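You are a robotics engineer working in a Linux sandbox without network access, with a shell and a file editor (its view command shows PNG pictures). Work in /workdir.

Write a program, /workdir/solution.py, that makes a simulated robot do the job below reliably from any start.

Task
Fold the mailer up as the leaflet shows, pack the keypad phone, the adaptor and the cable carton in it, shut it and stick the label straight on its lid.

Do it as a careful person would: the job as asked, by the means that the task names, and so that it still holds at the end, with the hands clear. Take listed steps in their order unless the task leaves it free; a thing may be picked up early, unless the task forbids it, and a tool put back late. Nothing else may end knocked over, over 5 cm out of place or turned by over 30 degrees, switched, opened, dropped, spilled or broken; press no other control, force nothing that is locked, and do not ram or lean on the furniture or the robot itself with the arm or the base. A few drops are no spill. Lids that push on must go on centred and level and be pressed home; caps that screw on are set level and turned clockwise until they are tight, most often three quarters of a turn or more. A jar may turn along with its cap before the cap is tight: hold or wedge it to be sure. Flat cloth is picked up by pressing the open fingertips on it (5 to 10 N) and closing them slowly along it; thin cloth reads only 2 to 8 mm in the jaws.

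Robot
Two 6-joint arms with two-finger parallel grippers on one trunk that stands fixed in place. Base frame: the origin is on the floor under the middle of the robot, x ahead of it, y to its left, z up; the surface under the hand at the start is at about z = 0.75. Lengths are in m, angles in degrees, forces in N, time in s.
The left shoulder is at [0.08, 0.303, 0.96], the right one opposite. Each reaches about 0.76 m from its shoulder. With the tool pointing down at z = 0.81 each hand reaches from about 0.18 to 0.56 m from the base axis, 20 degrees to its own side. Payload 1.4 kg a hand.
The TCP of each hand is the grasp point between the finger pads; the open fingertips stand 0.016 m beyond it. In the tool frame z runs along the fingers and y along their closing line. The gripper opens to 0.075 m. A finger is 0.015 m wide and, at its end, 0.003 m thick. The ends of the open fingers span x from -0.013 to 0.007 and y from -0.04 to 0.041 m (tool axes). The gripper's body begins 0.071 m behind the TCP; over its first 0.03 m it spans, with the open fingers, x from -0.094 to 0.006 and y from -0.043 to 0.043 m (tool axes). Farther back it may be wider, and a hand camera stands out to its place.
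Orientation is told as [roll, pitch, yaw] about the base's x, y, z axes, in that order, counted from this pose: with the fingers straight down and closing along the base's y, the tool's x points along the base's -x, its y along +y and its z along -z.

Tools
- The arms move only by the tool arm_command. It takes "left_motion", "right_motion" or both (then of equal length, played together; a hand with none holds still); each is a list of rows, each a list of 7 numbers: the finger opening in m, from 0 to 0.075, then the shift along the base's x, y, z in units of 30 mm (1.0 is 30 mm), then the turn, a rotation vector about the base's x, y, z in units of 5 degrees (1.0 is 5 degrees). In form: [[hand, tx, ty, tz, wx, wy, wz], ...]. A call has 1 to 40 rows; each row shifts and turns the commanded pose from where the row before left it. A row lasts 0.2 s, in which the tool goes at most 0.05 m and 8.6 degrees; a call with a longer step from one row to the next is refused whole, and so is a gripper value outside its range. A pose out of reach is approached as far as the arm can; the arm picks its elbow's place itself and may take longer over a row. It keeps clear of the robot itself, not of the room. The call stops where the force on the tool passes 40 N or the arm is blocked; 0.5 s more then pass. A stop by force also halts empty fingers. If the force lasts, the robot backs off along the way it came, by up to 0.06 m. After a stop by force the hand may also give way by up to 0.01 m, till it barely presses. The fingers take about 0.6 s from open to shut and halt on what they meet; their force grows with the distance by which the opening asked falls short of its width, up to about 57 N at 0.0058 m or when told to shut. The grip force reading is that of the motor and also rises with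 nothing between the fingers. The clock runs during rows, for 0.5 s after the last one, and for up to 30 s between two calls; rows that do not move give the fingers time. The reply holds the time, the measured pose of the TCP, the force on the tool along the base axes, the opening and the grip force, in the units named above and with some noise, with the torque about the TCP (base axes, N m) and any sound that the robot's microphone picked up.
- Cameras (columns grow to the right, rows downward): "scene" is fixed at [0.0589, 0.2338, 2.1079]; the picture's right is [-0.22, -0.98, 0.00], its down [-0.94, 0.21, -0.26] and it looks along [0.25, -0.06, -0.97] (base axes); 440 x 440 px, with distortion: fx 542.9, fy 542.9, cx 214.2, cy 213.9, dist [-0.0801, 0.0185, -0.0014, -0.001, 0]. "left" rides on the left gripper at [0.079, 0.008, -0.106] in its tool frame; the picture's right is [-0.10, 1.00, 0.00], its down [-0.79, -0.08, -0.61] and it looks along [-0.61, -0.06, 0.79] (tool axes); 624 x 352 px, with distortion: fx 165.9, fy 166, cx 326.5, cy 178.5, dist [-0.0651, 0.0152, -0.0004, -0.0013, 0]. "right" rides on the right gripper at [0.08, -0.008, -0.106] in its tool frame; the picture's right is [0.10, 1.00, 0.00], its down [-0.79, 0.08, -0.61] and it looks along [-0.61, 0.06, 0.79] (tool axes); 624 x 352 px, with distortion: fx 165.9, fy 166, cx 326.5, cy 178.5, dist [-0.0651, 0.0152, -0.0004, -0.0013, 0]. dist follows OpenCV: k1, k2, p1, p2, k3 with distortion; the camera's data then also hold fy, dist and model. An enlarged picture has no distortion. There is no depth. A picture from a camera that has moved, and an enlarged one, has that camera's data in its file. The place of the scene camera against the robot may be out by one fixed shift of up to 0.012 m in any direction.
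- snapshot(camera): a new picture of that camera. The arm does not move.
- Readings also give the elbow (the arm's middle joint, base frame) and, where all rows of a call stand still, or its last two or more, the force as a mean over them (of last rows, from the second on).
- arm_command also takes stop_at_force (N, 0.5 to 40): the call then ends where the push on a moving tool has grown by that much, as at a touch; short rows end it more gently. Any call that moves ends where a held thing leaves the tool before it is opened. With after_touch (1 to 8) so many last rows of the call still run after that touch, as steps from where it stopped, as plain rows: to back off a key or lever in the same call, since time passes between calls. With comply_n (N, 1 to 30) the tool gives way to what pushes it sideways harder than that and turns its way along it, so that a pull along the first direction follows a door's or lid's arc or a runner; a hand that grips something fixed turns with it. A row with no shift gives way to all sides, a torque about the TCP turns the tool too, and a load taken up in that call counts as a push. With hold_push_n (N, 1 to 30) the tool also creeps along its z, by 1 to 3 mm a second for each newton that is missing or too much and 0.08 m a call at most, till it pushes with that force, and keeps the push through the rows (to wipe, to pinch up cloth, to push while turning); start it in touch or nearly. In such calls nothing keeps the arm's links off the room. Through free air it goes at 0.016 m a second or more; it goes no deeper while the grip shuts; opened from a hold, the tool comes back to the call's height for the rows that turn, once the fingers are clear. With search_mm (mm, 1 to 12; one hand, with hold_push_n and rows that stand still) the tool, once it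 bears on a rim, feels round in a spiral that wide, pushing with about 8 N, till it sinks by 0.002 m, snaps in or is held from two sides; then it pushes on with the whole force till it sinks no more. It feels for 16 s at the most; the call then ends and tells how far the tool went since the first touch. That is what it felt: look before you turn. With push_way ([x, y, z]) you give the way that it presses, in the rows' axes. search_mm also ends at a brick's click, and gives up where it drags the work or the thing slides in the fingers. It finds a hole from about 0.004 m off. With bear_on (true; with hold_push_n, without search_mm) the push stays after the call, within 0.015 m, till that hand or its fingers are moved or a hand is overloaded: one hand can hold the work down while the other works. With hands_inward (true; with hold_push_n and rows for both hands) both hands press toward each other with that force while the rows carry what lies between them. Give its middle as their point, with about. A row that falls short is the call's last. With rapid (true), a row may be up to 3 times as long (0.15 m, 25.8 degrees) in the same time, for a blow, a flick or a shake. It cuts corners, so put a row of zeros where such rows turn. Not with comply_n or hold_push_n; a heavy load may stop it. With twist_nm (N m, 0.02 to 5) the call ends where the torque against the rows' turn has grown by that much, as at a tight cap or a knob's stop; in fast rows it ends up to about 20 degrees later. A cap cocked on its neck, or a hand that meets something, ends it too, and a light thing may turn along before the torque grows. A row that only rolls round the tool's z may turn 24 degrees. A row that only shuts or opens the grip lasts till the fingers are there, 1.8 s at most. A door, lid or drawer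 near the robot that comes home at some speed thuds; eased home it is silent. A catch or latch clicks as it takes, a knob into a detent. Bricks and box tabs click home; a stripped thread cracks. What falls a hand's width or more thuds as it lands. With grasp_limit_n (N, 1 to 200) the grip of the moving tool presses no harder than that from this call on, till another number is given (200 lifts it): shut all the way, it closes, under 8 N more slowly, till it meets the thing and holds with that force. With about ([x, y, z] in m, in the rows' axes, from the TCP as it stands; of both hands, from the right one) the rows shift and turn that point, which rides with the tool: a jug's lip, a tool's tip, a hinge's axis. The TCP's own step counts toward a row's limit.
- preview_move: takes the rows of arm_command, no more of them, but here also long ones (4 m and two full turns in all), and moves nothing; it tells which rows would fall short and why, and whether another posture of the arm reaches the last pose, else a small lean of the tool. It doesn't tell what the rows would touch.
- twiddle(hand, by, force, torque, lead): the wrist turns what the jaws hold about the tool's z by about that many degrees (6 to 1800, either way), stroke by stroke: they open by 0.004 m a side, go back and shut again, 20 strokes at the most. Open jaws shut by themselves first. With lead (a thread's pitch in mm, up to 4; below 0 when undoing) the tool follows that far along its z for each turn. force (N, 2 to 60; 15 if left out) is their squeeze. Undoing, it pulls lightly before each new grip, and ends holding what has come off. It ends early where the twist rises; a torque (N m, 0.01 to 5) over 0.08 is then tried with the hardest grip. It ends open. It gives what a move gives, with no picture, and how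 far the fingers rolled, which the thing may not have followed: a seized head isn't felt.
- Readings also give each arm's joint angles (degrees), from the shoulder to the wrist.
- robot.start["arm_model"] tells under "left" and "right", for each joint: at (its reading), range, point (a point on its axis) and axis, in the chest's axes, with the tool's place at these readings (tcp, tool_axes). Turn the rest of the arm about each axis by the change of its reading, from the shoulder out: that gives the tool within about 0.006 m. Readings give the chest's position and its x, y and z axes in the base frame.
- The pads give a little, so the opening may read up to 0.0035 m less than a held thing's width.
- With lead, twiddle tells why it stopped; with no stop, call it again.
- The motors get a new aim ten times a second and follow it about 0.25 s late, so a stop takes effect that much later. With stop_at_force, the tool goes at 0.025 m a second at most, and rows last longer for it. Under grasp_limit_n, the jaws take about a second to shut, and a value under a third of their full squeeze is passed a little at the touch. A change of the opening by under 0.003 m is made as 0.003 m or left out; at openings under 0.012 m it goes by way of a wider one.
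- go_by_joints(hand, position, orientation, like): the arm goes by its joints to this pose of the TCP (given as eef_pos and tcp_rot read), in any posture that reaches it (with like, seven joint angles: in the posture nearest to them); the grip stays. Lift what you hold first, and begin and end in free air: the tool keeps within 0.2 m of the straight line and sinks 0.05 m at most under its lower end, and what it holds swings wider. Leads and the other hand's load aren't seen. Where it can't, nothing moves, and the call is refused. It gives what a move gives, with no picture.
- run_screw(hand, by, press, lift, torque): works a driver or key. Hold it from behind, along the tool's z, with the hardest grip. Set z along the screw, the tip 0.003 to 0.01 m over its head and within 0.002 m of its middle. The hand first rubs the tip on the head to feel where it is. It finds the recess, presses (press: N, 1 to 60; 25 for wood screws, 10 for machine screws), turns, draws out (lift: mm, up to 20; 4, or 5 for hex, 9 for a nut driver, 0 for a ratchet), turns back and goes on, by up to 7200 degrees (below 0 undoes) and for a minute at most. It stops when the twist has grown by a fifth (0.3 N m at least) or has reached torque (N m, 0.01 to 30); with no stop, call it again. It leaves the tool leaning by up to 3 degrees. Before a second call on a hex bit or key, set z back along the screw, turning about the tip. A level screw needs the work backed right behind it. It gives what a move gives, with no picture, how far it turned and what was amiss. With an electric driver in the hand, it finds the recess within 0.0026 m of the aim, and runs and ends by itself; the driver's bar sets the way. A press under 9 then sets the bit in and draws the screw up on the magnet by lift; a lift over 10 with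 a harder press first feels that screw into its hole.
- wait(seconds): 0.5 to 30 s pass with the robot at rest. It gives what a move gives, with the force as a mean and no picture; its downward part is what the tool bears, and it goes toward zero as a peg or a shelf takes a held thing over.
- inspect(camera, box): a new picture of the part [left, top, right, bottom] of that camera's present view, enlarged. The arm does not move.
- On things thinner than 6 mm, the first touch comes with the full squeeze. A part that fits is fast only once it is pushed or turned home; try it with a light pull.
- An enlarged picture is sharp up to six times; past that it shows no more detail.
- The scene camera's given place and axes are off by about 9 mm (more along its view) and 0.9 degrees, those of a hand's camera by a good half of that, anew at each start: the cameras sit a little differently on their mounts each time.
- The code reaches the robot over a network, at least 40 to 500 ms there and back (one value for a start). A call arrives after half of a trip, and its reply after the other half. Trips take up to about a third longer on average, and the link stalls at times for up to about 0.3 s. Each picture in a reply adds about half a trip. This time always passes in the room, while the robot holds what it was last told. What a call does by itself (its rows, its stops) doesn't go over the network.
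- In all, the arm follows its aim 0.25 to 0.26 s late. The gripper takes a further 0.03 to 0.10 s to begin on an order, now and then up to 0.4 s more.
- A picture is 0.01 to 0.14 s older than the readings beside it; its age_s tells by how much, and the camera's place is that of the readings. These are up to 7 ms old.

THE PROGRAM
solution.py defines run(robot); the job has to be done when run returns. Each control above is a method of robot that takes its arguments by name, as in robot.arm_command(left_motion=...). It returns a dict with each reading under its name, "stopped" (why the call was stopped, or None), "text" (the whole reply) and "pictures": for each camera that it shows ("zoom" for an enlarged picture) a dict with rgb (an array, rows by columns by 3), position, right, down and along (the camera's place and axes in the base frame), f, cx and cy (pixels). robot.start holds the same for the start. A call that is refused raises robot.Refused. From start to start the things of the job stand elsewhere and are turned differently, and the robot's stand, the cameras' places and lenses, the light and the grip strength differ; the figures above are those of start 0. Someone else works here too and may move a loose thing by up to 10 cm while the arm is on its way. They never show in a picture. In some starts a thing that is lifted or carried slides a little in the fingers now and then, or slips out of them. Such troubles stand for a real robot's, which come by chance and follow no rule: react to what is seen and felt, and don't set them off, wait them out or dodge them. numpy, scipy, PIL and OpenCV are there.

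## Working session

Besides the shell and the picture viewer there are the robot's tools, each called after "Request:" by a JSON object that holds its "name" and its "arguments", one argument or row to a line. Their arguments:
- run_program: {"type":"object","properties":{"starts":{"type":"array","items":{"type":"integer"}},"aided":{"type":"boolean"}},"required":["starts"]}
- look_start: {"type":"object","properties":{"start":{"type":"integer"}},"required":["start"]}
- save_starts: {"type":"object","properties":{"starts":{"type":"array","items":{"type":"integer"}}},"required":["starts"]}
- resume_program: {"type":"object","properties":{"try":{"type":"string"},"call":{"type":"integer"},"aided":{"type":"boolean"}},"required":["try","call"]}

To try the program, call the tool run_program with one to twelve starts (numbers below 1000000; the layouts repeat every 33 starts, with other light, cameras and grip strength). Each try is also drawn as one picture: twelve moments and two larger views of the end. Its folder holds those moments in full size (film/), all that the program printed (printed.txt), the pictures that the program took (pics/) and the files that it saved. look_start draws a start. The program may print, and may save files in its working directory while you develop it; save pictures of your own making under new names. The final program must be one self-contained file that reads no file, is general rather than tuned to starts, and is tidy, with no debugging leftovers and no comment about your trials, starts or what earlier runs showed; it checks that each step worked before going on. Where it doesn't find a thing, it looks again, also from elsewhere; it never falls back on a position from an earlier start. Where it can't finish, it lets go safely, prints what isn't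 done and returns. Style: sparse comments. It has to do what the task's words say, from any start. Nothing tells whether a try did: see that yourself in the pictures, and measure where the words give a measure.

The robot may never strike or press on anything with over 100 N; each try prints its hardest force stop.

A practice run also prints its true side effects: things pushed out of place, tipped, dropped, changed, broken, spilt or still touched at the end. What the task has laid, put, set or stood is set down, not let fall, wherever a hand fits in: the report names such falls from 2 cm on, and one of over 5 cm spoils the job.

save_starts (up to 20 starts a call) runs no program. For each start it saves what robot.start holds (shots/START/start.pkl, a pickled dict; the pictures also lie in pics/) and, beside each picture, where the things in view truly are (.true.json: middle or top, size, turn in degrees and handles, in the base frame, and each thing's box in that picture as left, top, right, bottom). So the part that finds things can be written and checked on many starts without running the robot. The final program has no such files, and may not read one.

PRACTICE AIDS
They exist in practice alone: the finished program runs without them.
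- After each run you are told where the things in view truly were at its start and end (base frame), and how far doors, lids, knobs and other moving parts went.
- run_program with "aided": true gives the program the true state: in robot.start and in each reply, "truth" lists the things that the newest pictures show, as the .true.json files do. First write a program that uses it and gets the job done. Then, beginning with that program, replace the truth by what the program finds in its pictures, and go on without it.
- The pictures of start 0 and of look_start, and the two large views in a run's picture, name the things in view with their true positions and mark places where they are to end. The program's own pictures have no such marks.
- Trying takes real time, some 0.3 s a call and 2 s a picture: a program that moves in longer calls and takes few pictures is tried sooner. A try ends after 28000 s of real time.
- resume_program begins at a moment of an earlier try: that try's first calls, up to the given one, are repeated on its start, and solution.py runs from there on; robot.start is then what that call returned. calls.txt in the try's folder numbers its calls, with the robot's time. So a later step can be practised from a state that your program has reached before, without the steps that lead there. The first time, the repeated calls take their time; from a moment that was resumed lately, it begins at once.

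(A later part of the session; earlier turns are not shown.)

```bash
cd /workdir; grep -n "clamp_ear+7\|clamp_ear+14\|clamp_ear+15\|####\|take_ears" runs/091_start10/log.txt | sed -e 's/ lbe=.*//' | cut -c1-110 | head -40; sed -n 60,135p runs/091_start4/log.txt | cut -c1-170
```

```text
9:#### survey call 21 t=26 real 61
10:21 #### m[2 -3 1] 0 
93:#### make_room call 86 t=125 real 238
94:86 #### m[2 -3 1] 0 
110:#### place_blank call 144 t=204 real 394
111:144 #### m[3 -1 2] -0 
187:#### fold_ends call 213 t=328 real 657
188:213 #### m[2 -2 2] -1 
244:261 clamp_ear+7 L[13 92 21] F[-2 0 2] w3 g9 m[3 -1 1] 1 bw=76 fw=86
259:276 clamp_ear+14 L[8 90 13] F[0 0 6] w3 g9 m[3 -1 1] 1 bw=84 fw=86
260:277 clamp_ear+15 L[4 95 4] F[-1 0 16] w3 g10 m[3 -1 1] 1 bw=91 fw=86
264:#### fold_left_ears call 281 t=442 real 1024
265:281 #### m[3 -1 1] 1 bw=91 fw=86
293:#### fold_right_ears call 305 t=482 real 1169
294:305 #### m[3 -1 1] 0 bw=91 fw=86
300:310 take_ears+2 R[11 -92 11] F[-2 -2 4] w2 g54 m[3 -1 1] 0 bw=91
301:311 take_ears+3 R[8 -93 8] F[-1 0 16] w2 g54 m[3 -1 1] 0
328:332 clamp_ear+7 L[11 93 21] F[-2 1 1] w2 g20 m[3 -1 1] 0 bw=73 fw=86
338:342 clamp_ear+14 L[8 89 16] F[-1 0 10] w2 g20 m[3 -1 1] 0 bw=77 fw=86
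339:343 clamp_ear+15 L[7 92 13] F[-3 0 20] w3 g21 m[3 -1 1] 0 bw=78 fw=87
350:353 clamp_ear+7 L[11 93 20] F[-2 1 1] w3 g8 m[2 -1 1] 0 bw=76 fw=87
360:363 clamp_ear+14 L[7 88 13] F[1 0 8] w3 g10 m[3 -1 1] 0 bw=82 fw=87
361:364 clamp_ear+15 L[2 94 4] F[1 1 14] w3 g9 m[3 -1 1] 0 bw=91 fw=87
373:375 clamp_ear+7 L[14 92 20] F[-1 1 2] w3 g8 m[3 -1 1] 0 bw=76 fw=87
385:387 clamp_ear+14 L[8 91 12] F[2 0 7] w2 g54 m[3 -1 1] 0 bw=85 fw=87
386:388 clamp_ear+15 L[7 92 11] F[0 0 19] w2 g54 m[3 -1 1] 0 bw=85 fw=87
393:396 take_ears+2 R[12 -92 11] F[-1 -1 3] w2 g54 m[3 -1 1] 0 fw=87
394:397 take_ears+3 R[9 -93 8] F[-1 0 15] w2 g54 m[3 -1 1] 0 fw=87
449:#### FAIL fold_left_side Traceback (most recent call last):
60 follow+5 L[415 -169 52] F[-2 -1 0] w37 g24 m[-2 2 1] -1 
61 follow+5 L[415 -169 52] F[0 1 -1] w37 g25 m[-2 2 1] -1 
62 set_down+4 L[416 -173 5] F[0 1 1] w37 g24 m[-2 2 1] -1 
63 set_down+7 L[411 -171 5] F[0 1 0] w47 m[-2 2 1] -1 
64 set_down+8 L[409 -173 67] F[0 -1 -2] w47 m[-2 2 1] -1 
   .set_down True adaptor [ 411 -163   11] 73 t0
65 withdraw+1 L[409 -175 99] F[1 -2 -2] w47 m[-2 2 1] -1 
66 travel+21 L[674 -23 217] F[1 0 0] w75 m[-2 2 1] -1 
   .travel True
   .search cable carton green 0.83 (0.353 0.302 30) [ 1 -3  9] -2 t0
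   .previews True
   .previews True
70 travel+21 L[402 -70 106] F[2 2 0] w66 m[-2 2 1] -1 
   .travel True
71 pick+5 L[402 -69 71] F[0 0 1] w66 m[-2 2 1] -1 
   .in_place True
73 follow+5 L[402 -69 37] F[0 0 0] w66 m[-2 2 1] -1 
74 follow+5 L[405 -68 35] F[0 0 1] w66 m[-2 2 1] -1 
75 pick+11 L[405 -68 6] F[0 -1 1] w66 m[-2 2 1] -1 
76 pick+14 L[402 -67 7] F[1 0 0] w41 g20 m[-2 2 1] -1 
77 pick+16 L[401 -70 72] F[0 0 -1] w40 g23 m[-2 2 1] -1 
   .pick True cable carton (0, 0) w40
78 travel+21 L[426 -83 67] F[0 3 0] w40 g24 m[-2 2 1] -1 
   .travel True
79 follow+5 L[426 -82 55] F[0 -1 1] w40 g23 m[-2 2 1] -1 
80 follow+5 L[430 -83 54] F[0 0 0] w40 g24 m[-2 2 1] -1 
81 follow+5 L[431 -83 53] F[0 0 0] w40 g24 m[-2 2 1] -1 
82 set_down+4 L[431 -82 6] F[0 -1 7] w40 g24 m[-2 2 1] -1 
83 set_down+7 L[426 -82 7] F[0 1 -1] w51 m[-2 2 1] -1 
84 set_down+8 L[426 -83 68] F[-1 -1 -1] w51 m[-2 2 1] -1 
   .set_down True cable carton [424 -82   9] -108 t0
85 withdraw+1 L[426 -84 99] F[0 0 -1] w51 m[-2 2 1] -1 
86 travel+21 L[675 -23 216] F[-1 2 -1] w74 m[-2 2 1] -1 
   .travel True
#### make_room call 86 t=165 real 287
86 #### m[-2 2 1] -1 
== ckpt make_room call 86
   .find_blank (0.408 -0.106 107) [-2  3  1] -1 t0
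88 drag+14 L[239 37 88] F[2 2 0] w0 R[0 59 85] F[-1 2 0] w0 m[-2 3 1] -1 
89 drag+15 L[289 -161 -4] F[0 3 1] w0 R[158 57 6] F[-3 3 5] w0 m[95 2 1] -21 
90 drag+20 L[288 -156 -3] F[-1 -4 0] w0 R[158 57 6] F[-3 0 6] w0 m[95 2 1] -21 
91 drag+20 L[288 -155 -3] F[0 -1 1] w0 R[158 57 6] F[-3 -1 5] w0 m[95 2 1] -21 
92 drag+24 L[283 -155 21] F[0 1 -1] w0 R[157 57 20] F[-1 0 -2] w0 m[95 2 1] -21 
93 drag+25 L[283 -155 107] F[2 1 -1] w0 R[156 56 105] F[0 0 -2] w0 m[95 2 1] -21 
   .find_blank (0.380 -0.014 87) [-2  1  1] -1 t0
96 drag+14 L[241 35 87] F[0 1 0] w0 R[-4 -126 83] F[-2 3 -1] w0 m[-2 1 1] -1 
97 drag+15 L[208 -119 -5] F[0 3 1] w0 R[-68 -31 4] F[2 -6 4] w0 m[-29 64 2] -15 
98 drag+20 L[211 -115 -5] F[-1 -4 0] w0 R[-70 -21 4] F[1 -4 5] w0 m[-29 64 2] -15 
99 drag+20 L[212 -113 -6] F[-1 -3 0] w0 R[-71 -16 3] F[0 -5 4] w0 m[-29 64 1] -15 
100 drag+24 L[208 -114 22] F[0 3 0] w0 R[-73 -19 21] F[-1 3 0] w0 m[-29 63 2] -15 
101 drag+25 L[209 -114 106] F[0 2 -1] w0 R[-72 -18 104] F[0 0 -1] w0 m[-29 63 2] -15 
   .find_blank (0.316 -0.038 73) [-1  1  2] -1 t0
104 drag+14 L[166 34 89] F[1 2 -1] w0 R[-84 -115 85] F[-1 2 0] w0 m[-1 1 2] -1 
  [105] >> right hand out of reach, approached as far as the arm can: row 26 (row 26: the arm would meet the robot's body; short by 0.004 m and 0.0 degrees)
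105 drag+15 L[200 -106 -3] F[1 5 2] w0 R[-79 -12 4] F[1 -3 5] w0 m[46 28 2] -32 
  [106] >> right hand out of reach, approached as far as the arm can: row 1 (row 1: the arm would meet the robot's body; short by 0.017 m and 3.0 degrees)
106 drag+24 L[196 -104 -2] F[2 -3 1] w0 R[-79 -12 4] F[1 -3 6] w0 m[46 28 2] -32 
107 drag+25 L[190 -87 73] F[0 0 -1] w0 R[-108 19 90] F[-2 0 -2] w0 m[43 30 2] -33 
   .find_blank (0.300 0.013 41) [-1 -1  2] -1 t0
110 drag+14 L[164 119 53] F[-2 2 1] w0 R[-129 -104 66] F[-2 1 1] w0 m[-1 -1 2] -1 
111 drag+15 L[202 68 -8] F[-5 8 17] w0 R[-127 -102 -1] F[-7 -3 22] w0 m[24 -33 2] -7 
112 drag+20 L[206 68 -9] F[-6 7 23] w0 R[-127 -101 -1] F[-9 -8 24] w0 m[24 -34 2] -7 
113 drag+20 L[206 67 -9] F[-4 8 23] w0 R[-127 -101 -1] F[-10 -7 24] w0 m[25 -34 2] -7 
114 drag+24 L[198 66 -1] F[0 0 4] w0 R[-160 -93 3] F[2 0 0] w0 m[24 -34 2] -7 
115 drag+25 L[189 74 74] F[2 -1 -1] w0 R[-167 -92 89] F[0 1 0] w0 m[24 -34 2] -7 
   .find_blank (0.342 0.004 35) [-2 -1  2] -1 t0
118 drag+14 L[162 116 54] F[-1 2 0] w0 R[-130 -108 66] F[-2 0 1] w0 m[-2 -1 2] -1 
  [119] STOP stopped in row 8 (right hand): the force on the tool passed its limit at 40 N (the readings are from after the stop); the commanded pose is now the measured 
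119 drag+15 L[161 118 -1] F[0 -1 1] w0 R[-131 -104 1] F[0 0 0] w0 m[-2 -1 2] -1 
120 drag+24 L[162 117 18] F[1 -1 -1] w0 R[-124 -106 20] F[-1 -1 -1] w0 m[-2 -1 2] -1 
121 drag+25 L[162 117 102] F[-1 1 -1] w0 R[-126 -107 105] F[0 0 -2] w0 m[-2 -1 2] -1 
   .find_blank (0.342 0.005 35) [-1 -1  2] -1 t0
124 drag+14 L[184 107 84] F[-2 1 0] w0 R[-83 -119 84] F[-2 0 1] w0 m[-1 -1 2] -1 
125 drag+15 L[241 68 -5] F[-3 4 3] w0 R[-69 -88 4] F[-4 -1 5] w0 m[31 4 1] -13 
126 drag+20 L[241 67 -4] F[0 4 4] w0 R[-69 -87 4] F[-2 -1 2] w0 m[31 4 1] -13 
127 drag+20 L[241 66 -4] F[-1 3 3] w0 R[-71 -83 4] F[2 -1 1] w0 m[31 5 2] -14 
```

```bash
cd /workdir; grep -h "out of reach" runs/0[6-9]*/log.txt | sed -e 's/^ *\[[0-9]*\] >> //' | cut -c1-230 | sort | uniq -c | sort -rn | head -30; grep -c "out of reach" runs/09*/log.txt runs/088*/log.txt
```

```text
      2 right hand out of reach, approached as far as the arm can: row 1 (row 1: the arm would meet the robot's body; short by 0.01 m and 1.0 degrees)
      2 right hand out of reach, approached as far as the arm can: row 1 (row 1: the arm would meet the robot's body; short by 0.009 m and 2.0 degrees)
      2 right hand out of reach, approached as far as the arm can: row 1 (row 1: the arm would meet the robot's body; short by 0.009 m and 1.0 degrees)
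      2 right hand out of reach, approached as far as the arm can: row 1 (row 1: the arm would meet the robot's body; short by 0.006 m and 2.0 degrees)
      2 left hand out of reach, approached as far as the arm can: row 5 (row 5: the arm would meet the robot's body; short by 0.018 m and 3.0 degrees)
      2 left hand out of reach, approached as far as the arm can: row 5 (row 5: the arm would meet the robot's body; short by 0.017 m and 3.0 degrees)
      2 left hand out of reach, approached as far as the arm can: row 1 (row 1: the arm would meet the robot's body; short by 0.019 m and 2.0 degrees)
      2 left hand out of reach, approached as far as the arm can: row 1 (row 1: the arm would meet the robot's body; short by 0.008 m and 0.0 degrees)
      2 <run_path>.Trouble: the cable carton is out of reach
      2     raise Trouble(f"the {thing.name} is out of reach")
      1 right hand out of reach, approached as far as the arm can: row 3 (row 3: the arm would meet the robot's body; short by 0.015 m and 0.0 degrees)
      1 right hand out of reach, approached as far as the arm can: row 3 (row 3: the arm would meet the robot's body; short by 0.011 m and 0.0 degrees)
      1 right hand out of reach, approached as far as the arm can: row 3 (row 3: the arm would meet the robot's body; short by 0.01 m and 0.0 degrees)
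      1 right hand out of reach, approached as far as the arm can: row 3 (row 3: the arm would meet the robot's body; short by 0.009 m and 0.0 degrees)
      1 right hand out of reach, approached as far as the arm can: row 3 (row 3: the arm would meet the robot's body; short by 0.007 m and 0.0 degrees)
      1 right hand out of reach, approached as far as the arm can: row 26 (row 26: the arm would meet the robot's body; short by 0.004 m and 0.0 degrees)
      1 right hand out of reach, approached as far as the arm can: row 2 (row 2: the arm would meet the robot's body; short by 0.008 m and 0.0 degrees)
      1 right hand out of reach, approached as far as the arm can: row 2 (row 2: the arm would meet the robot's body; short by 0.004 m and 1.0 degrees)
      1 right hand out of reach, approached as far as the arm can: row 1 (row 1: the arm would meet the robot's body; short by 0.017 m and 3.0 degrees)
      1 right hand out of reach, approached as far as the arm can: row 1 (row 1: the arm would meet the robot's body; short by 0.012 m and 1.0 degrees)
      1 right hand out of reach, approached as far as the arm can: row 1 (row 1: the arm would meet the robot's body; short by 0.011 m and 2.0 degrees)
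      1 right hand out of reach, approached as far as the arm can: row 1 (row 1: the arm would meet the robot's body; short by 0.01 m and 0.0 degrees)
      1 right hand out of reach, approached as far as the arm can: row 1 (row 1: the arm would meet the robot's body; short by 0.005 m and 2.0 degrees)
      1 left hand out of reach, approached as far as the arm can: row 5 (row 5: the arm would meet the robot's body; short by 0.015 m and 3.0 degrees)
      1 left hand out of reach, approached as far as the arm can: row 3 (row 3: the arm would meet the robot's body; short by 0.011 m and 0.0 degrees)
      1 left hand out of reach, approached as far as the arm can: row 3 (row 3: the arm would meet the robot's body; short by 0.008 m and 0.0 degrees)
      1 left hand out of reach, approached as far as the arm can: row 2 (row 2: the arm would meet the robot's body; short by 0.01 m and 0.0 degrees)
      1 left hand out of reach, approached as far as the arm can: row 12 (row 12: the arm would meet the robot's body; short by 0.014 m and 1.0 degrees)
      1 left hand out of reach, approached as far as the arm can: row 1 (row 1: the arm would meet the robot's body; short by 0.05 m and 1.0 degrees)
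      1 left hand out of reach, approached as far as the arm can: row 1 (row 1: the arm would meet the robot's body; short by 0.042 m and 1.0 degrees)
runs/091_start1/log.txt:0
runs/091_start10/log.txt:0
runs/091_start13/log.txt:0
runs/091_start14/log.txt:0
runs/091_start15/log.txt:0
runs/091_start17/log.txt:0
runs/091_start22/log.txt:0
runs/091_start3/log.txt:0
runs/091_start4/log.txt:3
runs/091_start6/log.txt:0
runs/091_start7/log.txt:0
runs/091_start8/log.txt:0
runs/088_start1/log.txt:3
runs/088_start10/log.txt:0
runs/088_start12/log.txt:0
runs/088_start13/log.txt:2
runs/088_start131/log.txt:0
runs/088_start17/log.txt:0
runs/088_start22/log.txt:2
runs/088_start3/log.txt:0
runs/088_start4/log.txt:0
runs/088_start6/log.txt:0
runs/088_start7/log.txt:0
runs/088_start8/log.txt:2
```

```bash
cd /workdir; awk '/#### place_blank/{f=1} f' runs/091_start4/log.txt | cut -c1-150 | head -90
```

```text
#### place_blank call 175 t=359 real 642
175 #### m[3 -8 2] -2 
== ckpt place_blank call 175
176 pry_front+8 L[-77 56 38] F[0 2 1] w75 m[3 -8 2] -2 
177 follow+5 L[-78 59 6] F[1 -1 0] w75 m[3 -8 2] -2 
178 follow+5 L[-79 61 8] F[1 -3 -2] w75 m[3 -8 2] -2 
179 follow+5 L[-81 61 9] F[0 0 -1] w75 m[3 -8 2] -2 
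180 pry_front+10 L[-82 58 -1] F[1 -2 24] w75 m[3 -8 1] -2 
181 pry_front+12 L[-82 58 -1] F[-1 0 24] w74 g10 m[3 -8 1] -2 
182 pry_front+12 L[-82 58 -1] F[-3 -1 24] w73 g20 m[3 -8 1] -2 
183 pry_front+16 L[-77 58 13] F[-3 1 16] w69 g4 m[3 -8 1] -2 fw=25
184 pry_front+16 L[-72 59 19] F[-2 0 13] w68 m[3 -8 1] -2 fw=8
185 pry_front+21 L[-78 60 74] F[1 -2 -2] w75 m[3 -8 2] -2 fw=8
   .pry_front True
   .measure 0.46 (0.358 0.035 23) err [ 3 -8  2] -2 t0 {'back': 0.0, 'lid': 0.0} [0.0, -0.0, 8.1]
   track [358.  35.] 22.7 {} True
186 seen m[3 -8 2] -2 fw=8
187 scoop_fro+3 R[-94 -73 69] F[-4 -7 3] w72 m[3 -8 2] -2 fw=8
188 hold+2 L[90 69 73] F[0 -1 1] w0 m[3 -8 2] -2 fw=8
189 hold+3 L[88 71 3] F[-1 0 17] w0 m[3 -10 2] -2 fw=8
190 hold+5 L[83 74 -4] F[0 1 26] w0 m[3 -10 2] -2 fw=8
191 follow+5 R[-96 -63 28] F[0 0 2] w72 m[3 -10 2] -2 fw=8
192 follow+5 R[-99 -59 33] F[1 0 0] w72 m[3 -10 2] -2 fw=8
193 scoop_fro+8 R[-98 -59 26] F[-1 -1 2] w72 m[3 -10 2] -2 fw=8
194 scoop_fro+8 R[-87 -59 26] F[-1 0 1] w72 m[3 -10 2] -2 fw=8
195 scoop_fro+8 R[-81 -58 24] F[-3 0 1] w72 m[3 -10 2] -2 fw=8
196 follow+5 R[-82 -54 40] F[-1 1 -2] w60 m[3 -10 5] -2 t4 bw=4 fw=12
197 follow+5 R[-83 -56 25] F[-3 -1 0] w28 m[5 -11 7] -1 t5 bw=5 fw=15
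198 follow+5 R[-82 -56 26] F[-3 0 -1] w28 m[5 -11 7] -1 t6 bw=6 fw=15
199 follow+5 R[-80 -56 28] F[-5 -1 -2] w28 m[5 -11 8] -1 t7 bw=7 fw=16
200 follow+5 R[-80 -56 27] F[-5 0 2] w28 m[5 -11 8] -1 t7 bw=7 fw=16
201 scoop_fro+13 R[-66 -57 36] F[-5 -1 1] w2 g51 m[5 -11 7] -1 t6 bw=6 fw=44 low=2
   .scoop_front True
202 follow+5 R[-63 -57 56] F[2 2 -3] w2 g51 m[7 -11 17] -1 t16 bw=16 fw=38 low=2
203 follow+5 R[-53 -56 80] F[5 3 -6] w2 g51 m[12 -10 28] -1 t29 bw=29 fw=30 low=2
204 follow+5 R[-40 -56 98] F[4 3 -7] w2 g51 m[17 -10 36] -1 t40 bw=39 fw=25 low=2
205 follow+5 R[-27 -56 110] F[1 3 -7] w2 g51 m[21 -11 42] -1 t47 bw=47 fw=25 low=2
206 follow+5 R[-6 -56 124] F[-3 0 -7] w2 g50 m[30 -11 48] -1 t58 bw=57 fw=21 low=2
207 follow+5 R[0 -56 128] F[0 1 -10] w2 g51 m[33 -11 50] -1 t61 bw=61 fw=16 low=2
208 follow+5 R[4 -56 130] F[2 2 -9] w2 g52 m[35 -11 51] -1 t64 bw=63 fw=13 low=2
209 follow+5 R[6 -56 131] F[2 1 -9] w2 g51 m[36 -12 51] -1 t65 bw=64 fw=12
210 crack_bac+5 R[-50 -56 84] F[3 1 0] w2 g51 m[13 -12 30] -1 t32 bw=31 fw=27 low=2
211 let_go+3 L[113 125 89] F[0 -1 -1] w0 m[13 -12 30] -1 t31 fw=28
212 crack_bac+7 R[-37 -56 39] F[-5 -1 2] w2 g51 m[11 -10 5] -1 t3 bw=6 fw=101
213 crack_bac+8 R[-69 -57 30] F[1 0 2] w2 g51 m[4 -13 3] -1 t2 fw=50
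214 tilt_back+4 L[165 134 119] F[1 0 0] w50 m[4 -13 3] -1 t2 bw=13 fw=50
215 tilt_back+5 L[170 83 46] F[1 2 -1] w44 m[5 -28 2] -5 bw=19 fw=52 llwg=2
216 tilt_back+6 R[-57 -56 49] F[-1 0 -2] w70 m[4 -29 2] -5 bw=19 fw=51 llwg=2
217 tilt_back+8 R[-74 -59 134] F[-1 0 -2] w70 m[4 -29 2] -5 bw=19 fw=51
218 hold+2 R[-28 -63 114] F[-3 -1 -1] w0 m[4 -29 2] -5 bw=19 fw=51
219 hold+3 R[-28 -63 5] F[-1 -1 12] w0 m[4 -29 1] -5 bw=19 fw=51
220 hold+5 R[-30 -65 4] F[-5 -3 22] w0 m[4 -29 1] -5 bw=19 fw=51
221 tilt_back+10 L[168 73 62] F[4 2 -2] w45 m[7 -31 1] -7 bw=25 fw=51 llwg=5
222 follow+5 L[142 72 95] F[4 1 -2] w45 m[7 -31 1] -7 bw=36 fw=51 llwg=22 l=2
223 follow+5 L[97 63 120] F[3 0 -3] w45 m[8 -31 1] -8 bw=51 fw=51 llwg=55 l=5
224 follow+5 L[58 68 124] F[4 1 -1] w45 m[8 -31 1] -8 bw=67 fw=51 llwg=61 l=6
225 follow+5 L[11 64 125] F[2 0 -1] w44 m[8 -31 1] -8 bw=22 fw=51
226 follow+5 L[-16 69 113] F[1 0 0] w44 m[8 -31 1] -8 bw=22 fw=51
227 tilt_back+13 L[131 139 95] F[-1 -1 -1] w44 m[8 -31 1] -8 bw=22 fw=51 llwg=34
228 let_go+3 R[-25 -63 115] F[-1 1 -2] w0 m[12 -32 20] -8 t19 fw=50 llwg=34
229 raise_bac+3 L[155 155 77] F[0 0 0] w0 m[12 -32 20] -8 t19 fw=50 llwg=34
230 hold+2 R[ 3 -178 112] F[-1 1 0] w0 m[12 -32 20] -8 t19 llwg=34
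231 hold+3 R[ 3 -178 3] F[-1 -1 15] w0 m[9 -30 2] -8 llwg=34
232 hold+5 R[ 2 -177 2] F[-3 -1 26] w0 m[9 -30 2] -8 llwg=34
233 raise_bac+5 L[133 73 97] F[1 0 -1] w0 m[9 -30 2] -8 llwg=34
234 follow+5 L[90 72 116] F[1 -1 -2] w0 m[9 -30 2] -8 llwg=34
235 follow+5 L[49 60 124] F[2 0 -2] w0 m[9 -30 2] -8 llwg=34
236 follow+5 L[9 46 109] F[0 -1 0] w0 m[9 -30 2] -8 fw=50
237 follow+5 L[-16 34 85] F[1 0 -1] w0 m[9 -30 2] -8 fw=50
238 follow+5 L[-24 40 51] F[0 1 0] w0 m[9 -30 2] -8 fw=50
239 follow+5 L[-26 46 32] F[-1 2 0] w0 m[9 -30 2] -8 fw=50
240 follow+5 L[-34 61 11] F[0 0 0] w0 m[9 -30 2] -8 fw=50
241 follow+5 L[-30 46 22] F[0 1 -2] w0 m[9 -30 2] -8 fw=50
242 follow+5 L[-32 45 22] F[0 -1 0] w0 m[9 -30 2] -8 fw=50
243 follow+5 L[-32 46 22] F[1 -1 0] w0 m[9 -30 2] -8 fw=50
244 raise_bac+10 L[84 69 114] F[-2 0 -1] w0 m[9 -30 2] -8 bw=22 llwg=34
245 let_go+3 L[84 160 135] F[-1 -2 -1] w0 m[9 -30 2] -8 
246 let_go+3 R[ 4 -177 121] F[2 -1 -1] w0 m[9 -30 2] -8 llwg=34
   .measure 0.41 (0.372 0.017 16) err [ 4 -8  2] -1 t0 {'back': 25.2, 'lid': 0.0, 'front': 50.0} [22.2, -0.5, 49.5]
   track [372.  17.] 16.1 {'back': 25, 'front': 50} True
248 seen m[4 -8 2] -1 
249 scoop_fro+3 R[-96 -62 67] F[-2 0 1] w72 m[4 -8 2] -1 bw=22 fw=49
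250 hold+2 L[93 70 75] F[-2 0 1] w0 m[4 -8 2] -1 bw=22 fw=49 llwg=34
251 hold+3 L[88 71 2] F[1 2 20] w0 m[6 -8 19] -2 t19 bw=19 fw=48 llwg=34 low=2 l=3
252 hold+5 L[83 74 -5] F[0 1 26] w0 m[6 -8 19] -2 t19 bw=19 fw=48 llwg=34 low=3 l=3
253 follow+5 R[-95 -60 30] F[0 0 1] w72 m[4 -9 12] -2 t12 bw=12 fw=44 llwg=34 low=3 l=3
254 follow+5 R[-98 -60 32] F[2 3 -1] w72 m[4 -9 13] -2 t12 bw=12 fw=41 llwg=34 low=3 l=3
255 follow+5 R[-98 -59 33] F[2 -1 -2] w72 m[4 -9 13] -2 t12 bw=12 fw=41 llwg=34 low=3 l=3
256 scoop_fro+8 R[-97 -60 25] F[-1 1 1] w72 m[4 -8 11] -2 t10 bw=10 fw=41 llwg=34 low=2 l=3
257 scoop_fro+8 R[-89 -59 25] F[-1 0 0] w72 m[4 -9 14] -2 t14 bw=14 fw=41 llwg=34 low=2 l=3
```

```bash
cd /workdir; awk '/#### place_blank/{f=1} f' runs/091_start3/log.txt | cut -c1-150 | sed -n 14,62p; cat src/c_room.py
```

```text
   track [387.  15.] -0.0 {} True
87 seen m[3 5 2] 0 fw=16
88 scoop_fro+3 R[-90 -78 73] F[0 -8 4] w72 m[3 5 2] 0 fw=16
89 hold+2 L[90 70 79] F[-2 0 0] w0 m[3 5 2] 0 fw=16
90 hold+3 L[86 73 4] F[-1 0 15] w0 m[3 5 2] 0 fw=16
91 hold+5 L[83 72 1] F[1 0 24] w0 m[3 5 2] 0 fw=16
92 follow+5 R[-98 -61 31] F[0 0 2] w72 m[3 5 2] 0 fw=16
93 follow+5 R[-99 -60 30] F[0 0 0] w72 m[3 5 2] 0 fw=16
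94 scoop_fro+8 R[-98 -59 25] F[0 0 0] w72 m[3 5 2] 0 fw=16
95 scoop_fro+8 R[-88 -56 26] F[-1 -1 0] w72 m[3 5 2] 0 fw=16
96 scoop_fro+8 R[-79 -57 25] F[-2 -3 4] w72 m[3 5 2] 0 fw=16
97 follow+5 R[-79 -53 43] F[0 2 -1] w59 m[4 5 6] 1 t4 bw=4 fw=19
98 follow+5 R[-80 -57 27] F[-3 -1 1] w28 m[4 5 6] 1 t4 bw=4 fw=23
99 follow+5 R[-78 -56 28] F[-3 -1 0] w28 m[5 5 7] 1 t5 bw=5 fw=23
100 follow+5 R[-76 -55 30] F[-3 0 -1] w28 m[5 5 8] 1 t7 bw=6 fw=23
101 scoop_fro+13 R[-67 -53 36] F[-2 -1 1] w2 g53 m[4 5 8] 0 t7 bw=7 fw=44
   .scoop_front True
102 follow+5 R[-63 -52 58] F[3 3 -4] w2 g53 m[6 5 19] 0 t19 bw=19 fw=36 low=2
103 follow+5 R[-53 -52 80] F[6 4 -7] w2 g53 m[11 5 29] 0 t31 bw=30 fw=28 low=2
104 follow+5 R[-41 -54 98] F[5 3 -8] w2 g53 m[15 3 39] 0 t42 bw=41 fw=23
105 follow+5 R[-26 -55 111] F[2 3 -10] w2 g53 m[20 3 44] 1 t50 bw=49 fw=22
106 follow+5 R[-5 -57 123] F[-1 0 -8] w2 g53 m[29 2 50] 1 t59 bw=58 fw=20 low=2
107 follow+5 R[1 -57 126] F[0 2 -11] w2 g53 m[31 2 51] 2 t62 bw=61 fw=16 low=2
108 follow+5 R[5 -57 130] F[3 4 -10] w2 g53 m[34 2 53] 2 t64 bw=63 fw=13 lbe=2 low=2
109 follow+5 R[6 -57 130] F[1 1 -9] w2 g53 m[34 2 53] 2 t65 bw=64 fw=12 lbe=2 low=2
110 crack_bac+5 R[-55 -54 81] F[1 1 1] w2 g53 m[8 3 30] 0 t32 bw=32 fw=28 lbe=2 low=3
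111 let_go+3 L[87 127 95] F[0 0 -2] w0 m[8 3 30] 0 t31 fw=29
112 crack_bac+7 R[-40 -53 39] F[-2 -2 1] w2 g53 m[10 7 8] 1 t7 fw=99
113 crack_bac+8 R[-74 -55 30] F[0 1 1] w2 g53 m[-1 1 5] 0 t3 fw=50
114 tilt_back+4 L[165 135 124] F[2 1 1] w50 m[-1 1 5] 0 t3 bw=26 fw=50
115 tilt_back+5 L[163 79 50] F[4 0 -1] w44 m[0 0 5] 0 t3 bw=28 fw=50 llwg=2
116 tilt_back+6 R[-61 -54 50] F[0 0 -2] w70 m[-1 0 1] 0 bw=28 fw=49
117 tilt_back+8 R[-76 -55 135] F[1 0 -2] w70 m[-1 0 2] 0 bw=28 fw=49
118 hold+2 R[-30 -61 114] F[-1 -1 0] w0 m[-1 0 1] 0 bw=28 fw=49
119 hold+3 R[-32 -61 5] F[-1 -1 13] w0 m[-1 0 1] 0 bw=28 fw=49
120 hold+5 R[-34 -62 2] F[-4 -2 23] w0 m[-1 0 1] 0 bw=28 fw=49
121 tilt_back+10 L[157 68 66] F[4 1 -1] w44 m[0 0 1] 0 bw=34 fw=49 llwg=4
122 follow+5 L[128 67 96] F[4 0 -2] w44 m[0 0 1] 0 bw=47 fw=49 llwg=10 l=2
123 follow+5 L[95 67 117] F[5 1 -2] w44 m[0 0 1] 0 bw=60 fw=49 llwg=13 l=4
124 follow+5 L[63 70 126] F[3 0 -2] w44 m[0 0 1] 0 bw=74 fw=49 llwg=7 l=5
125 follow+5 L[26 70 127] F[3 1 -2] w44 m[0 0 1] 0 bw=91 fw=49 llwg=4 l=5
126 follow+5 L[-10 68 120] F[5 1 0] w44 m[0 0 1] 0 bw=108 fw=49 llwg=2 l=5
127 tilt_back+13 L[130 143 99] F[-1 0 1] w44 m[0 1 1] 0 bw=48 fw=49
128 let_go+3 R[-29 -59 117] F[0 1 0] w0 m[1 1 1] 0 bw=48 fw=49
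129 raise_bac+3 L[154 157 81] F[0 0 1] w0 m[1 1 1] 0 bw=48 fw=49
130 hold+2 R[ 1 -175 114] F[-3 0 0] w0 m[1 1 1] 0 
131 hold+3 R[ 0 -176 1] F[1 1 13] w0 m[1 1 1] 0 
132 hold+5 R[-1 -177 -1] F[-1 0 25] w0 m[1 1 2] 0 
133 raise_bac+5 L[134 76 98] F[2 1 -1] w0 m[1 1 9] 0 t4 bw=58 llwg=3 row=2


BLANK = ((-0.117, 0.117, -0.142, 0.142), (-0.056, 0.056, -0.231, 0.231), (0.117, 0.278, -0.08, 0.08),
         (0.125, 0.21, -0.139, 0.139))
MIDDLE = vec(0.05, 0, 0)


def outline_points(boxes, spacing=0.012):
    rings = [corners_of(*box)[:, :2] for box in boxes]
    return np.concatenate([np.linspace(a, b, int(np.linalg.norm(b - a) / spacing) + 1, False)
                           for ring in rings for a, b in zip(ring, np.roll(ring, -1, 0))])


@functools.cache
def hand_cloud(w):
    """Points on the fingers, the gripper and its camera, in the tool frame."""
    rings = [(corners_of(x, 0.006, *sorted((s * w / 2, s * (w / 2 + t)))), z) for s in (1, -1)
             for z, x, t in ((TIP, -0.005, 0.003), (0.004, -0.016, 0.006), (-0.009, -0.028, 0.009), (-0.034, -0.055, 0.017))]
    rings += [(corners_of(-0.094, 0.006, -0.045, 0.045), z) for z in (-0.06, -0.083)]
    rings += [(corners_of(-0.075, 0.1, -0.025, 0.025), z) for z in (-0.1, -0.135)]
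    rings += [(corners_of(-0.08, 0, -0.045, 0.045), z) for z in (-0.17, -0.21)]
    return np.concatenate([np.linspace(a, b, int(np.linalg.norm(b - a) / 0.008) + 1, False) + (0, 0, z)
                           for ring, z in rings for a, b in zip(ring, np.roll(ring, -1, 0))])


class Stage:
    """A part of the work: where the arms can do it, and the room that it takes on the bench and above.

    Each row of reach holds a heading and the least and most x and y; front must stay on the bench.
    """

    def __init__(self, reach, best, low, tall, front):
        self.low, self.tall, self.front = low, tall, front
        reach, frames = np.array(reach, float), []
        for yaw in np.arange(reach[0, 0], reach[-1, 0] + 1, 5):
            x0, x1, y0, y1 = (np.interp(yaw, reach[:, 0], column) for column in reach.T[1:])
            frames += [(x, y, yaw) for x in np.arange(np.ceil(x0 * 200), x1 * 200 + 0.1) / 200
                       for y in np.arange(np.ceil(y0 * 100), y1 * 100 + 0.1) / 100]
        self.frames = np.array(frames)
        self.unease = (((self.frames - best) / (0.06, 0.12, 30)) ** 2).sum(1)


STAGES = {
    "flat": Stage(((0, 0.37, 0.415, -0.01, 0.05), (10, 0.37, 0.43, -0.03, 0.09), (20, 0.365, 0.41, -0.01, 0.09)), (0.405, 0.02, 3),
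                  BLANK + ((-0.165, -0.11, -0.08, 0.1), (0.15, 0.2, 0.1, 0.165), (0.06, 0.115, 0.2, 0.235)),
                  ((-0.03, 0.09, -0.255, -0.2), (0, 0.25, 0.14, 0.295)), (-0.062, 0.09)),
    "ears": Stage(((0, 0.385, 0.43, -0.04, 0.05), (10, 0.4, 0.44, -0.04, 0.11)), (0.41, 0.02, 3),
                  (BLANK[1], (-0.125, 0.095, -0.15, 0.175)),
                  ((-0.14, 0.05, -0.295, 0.295), (0.05, 0.085, -0.23, 0.23), (0.085, 0.185, 0.1, 0.29)), (-0.056, 0.05)),
    "left": Stage(((-5, 0.385, 0.44, -0.09, 0.1), (0, 0.385, 0.44, -0.09, 0.12), (10, 0.395, 0.44, -0.09, 0.12)), (0.41, 0.02, 0),
                  (BLANK[1], (-0.06, 0.06, 0.2, 0.255), (-0.135, -0.1, 0.295, 0.325)), ((-0.16, 0.055, 0.2, 0.365),), (-0.056, 0.05)),
    "right": Stage(((0, 0.385, 0.44, -0.06, 0.18), (10, 0.39, 0.44, -0.06, 0.18)), (0.41, 0.02, 0),
                   ((-0.06, 0.06, -0.255, 0.13),), ((-0.16, 0.055, -0.375, -0.2),), (-0.056, 0.05)),
    "pack": Stage(((0, 0.385, 0.43, -0.05, 0.1), (10, 0.385, 0.43, -0.05, 0.1)), (0.41, -0.02, 3),
                  ((-0.06, 0.06, -0.1, 0.13),), ((0.04, 0.08, -0.14, 0.14), (-0.06, 0.06, -0.14, 0.2)), (-0.056, 0.05)),
    "shut": Stage(((5, 0.37, 0.415, 0.06, 0.12), (10, 0.37, 0.415, 0.06, 0.12)), (0.39, 0.075, 7),
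                  ((-0.06, 0.06, -0.1, 0.1),), ((-0.11, 0, -0.25, 0.25),), (-0.056, 0.05)),
}


class Room:
    """The distances from what stands on the bench, and the plans that keep the work clear of it."""

    def __init__(self, view, mailer, things, label):
        top = self.top = Map(view, (0.5, 0.04), 0.6, 0.005)
        blank = top.painted(*mailer.polygons().values())
        feeder = top.painted(label.out(corners_of(*FEEDER)))
        known = top.painted(*(t.frame.out(corners_of(*t.box(0.015))) for t in things))
        share = (top.wood | blank | known | feeder)[:, abs(top.y[0] - 0.05) < 0.35].mean(1)
        self.edge = top.x[(share < 0.4) & (top.x[:, 0] < 0.4), 0].max() + 0.003
        known |= cv2.dilate(blank.astype(np.uint8), np.ones((5, 5), np.uint8)) > 0
        clutter = (~top.wood & ~known & (top.x > self.edge + 0.012)).astype(np.uint8)
        _, labels, stats, _ = cv2.connectedComponentsWithStats(clutter)
        clutter &= stats[labels, cv2.CC_STAT_AREA] > 12
        self.tall = self.distances((cv2.morphologyEx(clutter, cv2.MORPH_OPEN, np.ones((6, 6), np.uint8)) > 0) | feeder)
        plinths = top.red & (self.tall < 0.035) & (self.distances(feeder) > 0.05) & ~known
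        self.low = self.distances((clutter > 0) | feeder | plinths)

    def distances(self, mask):
        mask[0, 0] = True
        return ((distance_transform_edt(~mask) - distance_transform_edt(mask)) * self.top.cell).astype(np.float32)

    def around(self, *things):
        return self.distances(self.top.painted(*(t.frame.out(corners_of(*t.box())) for t in things)))

    def read(self, field, P):
        i, j = np.moveaxis(self.top.cells(P).astype(np.float32), 2, 0)
        return cv2.remap(field, j, i, cv2.INTER_LINEAR, borderMode=cv2.BORDER_REPLICATE)

    def clearance(self, P):
        return min(np.maximum(self.read(field, P[None]), P[:, 2] - BENCH - height).min()
                   for field, height in ((self.low, 0.016), (self.tall, 0.2)))

    @staticmethod
    def spread(frames, points):
        c, s = cos(frames[:, 2:]), sin(frames[:, 2:])
        u, v = np.atleast_2d(points).T
        return np.dstack([frames[:, :1] + c * u - s * v, frames[:, 1:2] + s * u + c * v])

    def gap(self, field, frames, boxes):
        """For each frame, how near these boxes come to what the field measures."""
        return self.read(field, self.spread(frames, outline_points(boxes))).min(1)

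    def crowding(self, field, frames, boxes, margin=0.022):
        return (np.maximum(margin - self.gap(field, frames, boxes), 0) / 0.012) ** 2

    def covering(self, field, frames, boxes, thing):
        inside = np.zeros(len(frames), bool)
        d = thing.frame.o[:2] - frames[:, :2]
        c, s = cos(frames[:, 2]), sin(frames[:, 2])
        u, v = c * d[:, 0] + s * d[:, 1], c * d[:, 1] - s * d[:, 0]
        for u0, u1, v0, v1 in boxes:
            inside |= (u0 < u) & (u < u1) & (v0 < v) & (v < v1)
        return inside | (self.gap(field, frames, boxes) < 0.014)

    def plan(self, start, things):
        """A frame for each stage, a way for the blank to the first, and the things that must give way."""
        fields, own, hits = [self.around(t) for t in things], [], []
        for stage in STAGES.values():
            over = self.edge - self.spread(stage.frames, stage.front)[:, 0, 0]
            own.append(stage.unease + (np.maximum(over, 0) / 0.008) ** 2 + self.crowding(self.low, stage.frames, stage.low)
                       + self.crowding(self.tall, stage.frames, stage.tall))
            hits.append(np.array([self.covering(f, stage.frames, stage.low, t) for f, t in zip(fields, things)]))
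        hits[-1][:] = False
        lattice = Lattice(self, start, fields, things)
        best = (np.inf,)
        for stay in map(np.array, itertools.product((1, 0), repeat=len(things))):
            costs = [c + 30 * stay @ h for c, h in zip(own, hits)]
            for k, stage in reversed(list(enumerate(STAGES.values()))[:-1]):
                costs[k] = costs[k] + (self.carrying(stage.frames, list(STAGES.values())[k + 1].frames) + costs[k + 1]).min(1)
            frames, cost = [], costs[0].min() + 2.5 * (1 - stay).sum()
            for stage, c in zip(STAGES.values(), costs):
                frames.append(stage.frames[(c + (self.carrying(frames[-1][None], stage.frames)[0] if frames else 0)).argmin()])
            effort, way = lattice.way(frames[0], stay)
            if cost + effort < best[0]:
                best = cost + effort, dict(zip(STAGES, frames)), way, [t for t, s in zip(things, stay) if not s]
        return best

    def way(self, start, goal, things):
        return Lattice(self, start, [self.around(t) for t in things], things).way(goal, np.ones(len(things)))[1]

    def needed(self, frames, way):
        """The distance from the part of the bench that this plan needs."""
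        rings = [Frame(*f).out(corners_of(*box)) for f in way for box in BLANK]
        rings += [Frame(*f).out(corners_of(*box)) for name, f in frames.items() if name != "shut" for box in STAGES[name].low]
        return self.distances(self.top.painted(*rings))

    def spots(self, thing, needed, others):
        """Places for a thing, the best first: clear of the work, with room for the fingers."""
        frames = np.moveaxis(np.mgrid[0.27:0.68:0.01, 0.04:0.5:0.01, -90:90:15], 0, 3).reshape(-1, 3)
        frames = frames[self.gap(np.minimum(needed, self.low), frames, [(0, 0.002, 0, 0.002)]) > 0.02]
        body, fingers = [oblong(thing.length + 2 * thing.pins, thing.width)], [thing.fingers()]
        near = np.minimum(self.around(*others), self.low)
        over = self.edge + 0.015 - self.spread(frames, outline_points(body))[..., 0].min(1)
        cost = (self.crowding(needed, frames, body, 0.025) + 8 * self.crowding(near, frames, body + fingers, 0.016)
                + self.crowding(self.tall, frames, [(-0.13, 0.06, -0.06, 0.06)], 0.01) + (np.maximum(over, 0) / 0.01) ** 2
                + (((frames - (0.45, 0.3, -10)) / (0.3, 0.4, 150)) ** 2).sum(1))
        for other in others:
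            cost += self.crowding(self.distances(self.top.painted(other.frame.out(corners_of(*other.fingers())))), frames, body, 0.012)
        return [(cost[k], Frame(*frames[k])) for k in cost.argsort()[:400]]

    @staticmethod
    def carrying(a, b):
        far = np.linalg.norm((a[:, None] - b) / (0.2, 0.3, 40), axis=2)
        return far + 0.3 * (far > 1e-6)


class Lattice:
    """The places and headings through which the flat blank can be slid."""

    STEP = vec(0.01, 0.015, 7.5)

    def __init__(self, room, start, fields, things):
        self.origin = vec(*start.out(MIDDLE)[:2], start.yaw)
        low = np.minimum(np.ceil(((max(0.33, room.edge + 0.07), -0.15) - self.origin[:2]) / self.STEP[:2]), 0)
        high = np.maximum(np.floor(((0.54, 0.18) - self.origin[:2]) / self.STEP[:2]), 0)
        cells = np.moveaxis(np.mgrid[low[0]:high[0] + 1, low[1]:high[1] + 1, -28:29], 0, 3).reshape(-1, 3)
        self.middles = self.origin + cells * self.STEP
        self.frames = np.c_[room.spread(self.middles, -MIDDLE[:2])[:, 0], self.middles[:, 2]]
        self.crowding = np.concatenate([room.crowding(room.low, f, BLANK, 0.018) for f in np.array_split(self.frames, 4)])
        self.hits = np.array([np.concatenate([room.covering(field, f, BLANK, t) for f in np.array_split(self.frames, 4)])
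                              for field, t in zip(fields, things)])
        self.first = abs(cells).sum(1).argmin()
        self.hits &= abs(cells).max(1) > 1
        self.pairs = cKDTree(cells).query_pairs(1.8, output_type="ndarray").T
        self.lengths = np.linalg.norm((cells[self.pairs[0]] - cells[self.pairs[1]]) * self.STEP * (1, 1, 0.002), axis=1)

    def way(self, goal, stay):
        toll = 1 + 3 * self.crowding + 300 * stay @ self.hits
        graph = csr_matrix((self.lengths * toll[self.pairs].mean(0), self.pairs), (len(toll),) * 2)
        effort, before = dijkstra(graph, False, self.first, True)
        off = self.frames - goal
        off[:, 2] = wrap(off[:, 2])
        node = (effort + 1000 * np.linalg.norm(off * (1, 1, 0.002), axis=1)).argmin()
        way, total = [self.frames[node] - off[node]], effort[node]
        while before[node] >= 0:
            node = before[node]
            way.append(self.frames[node])
        return 4 * total, np.array(way[::-1])
```

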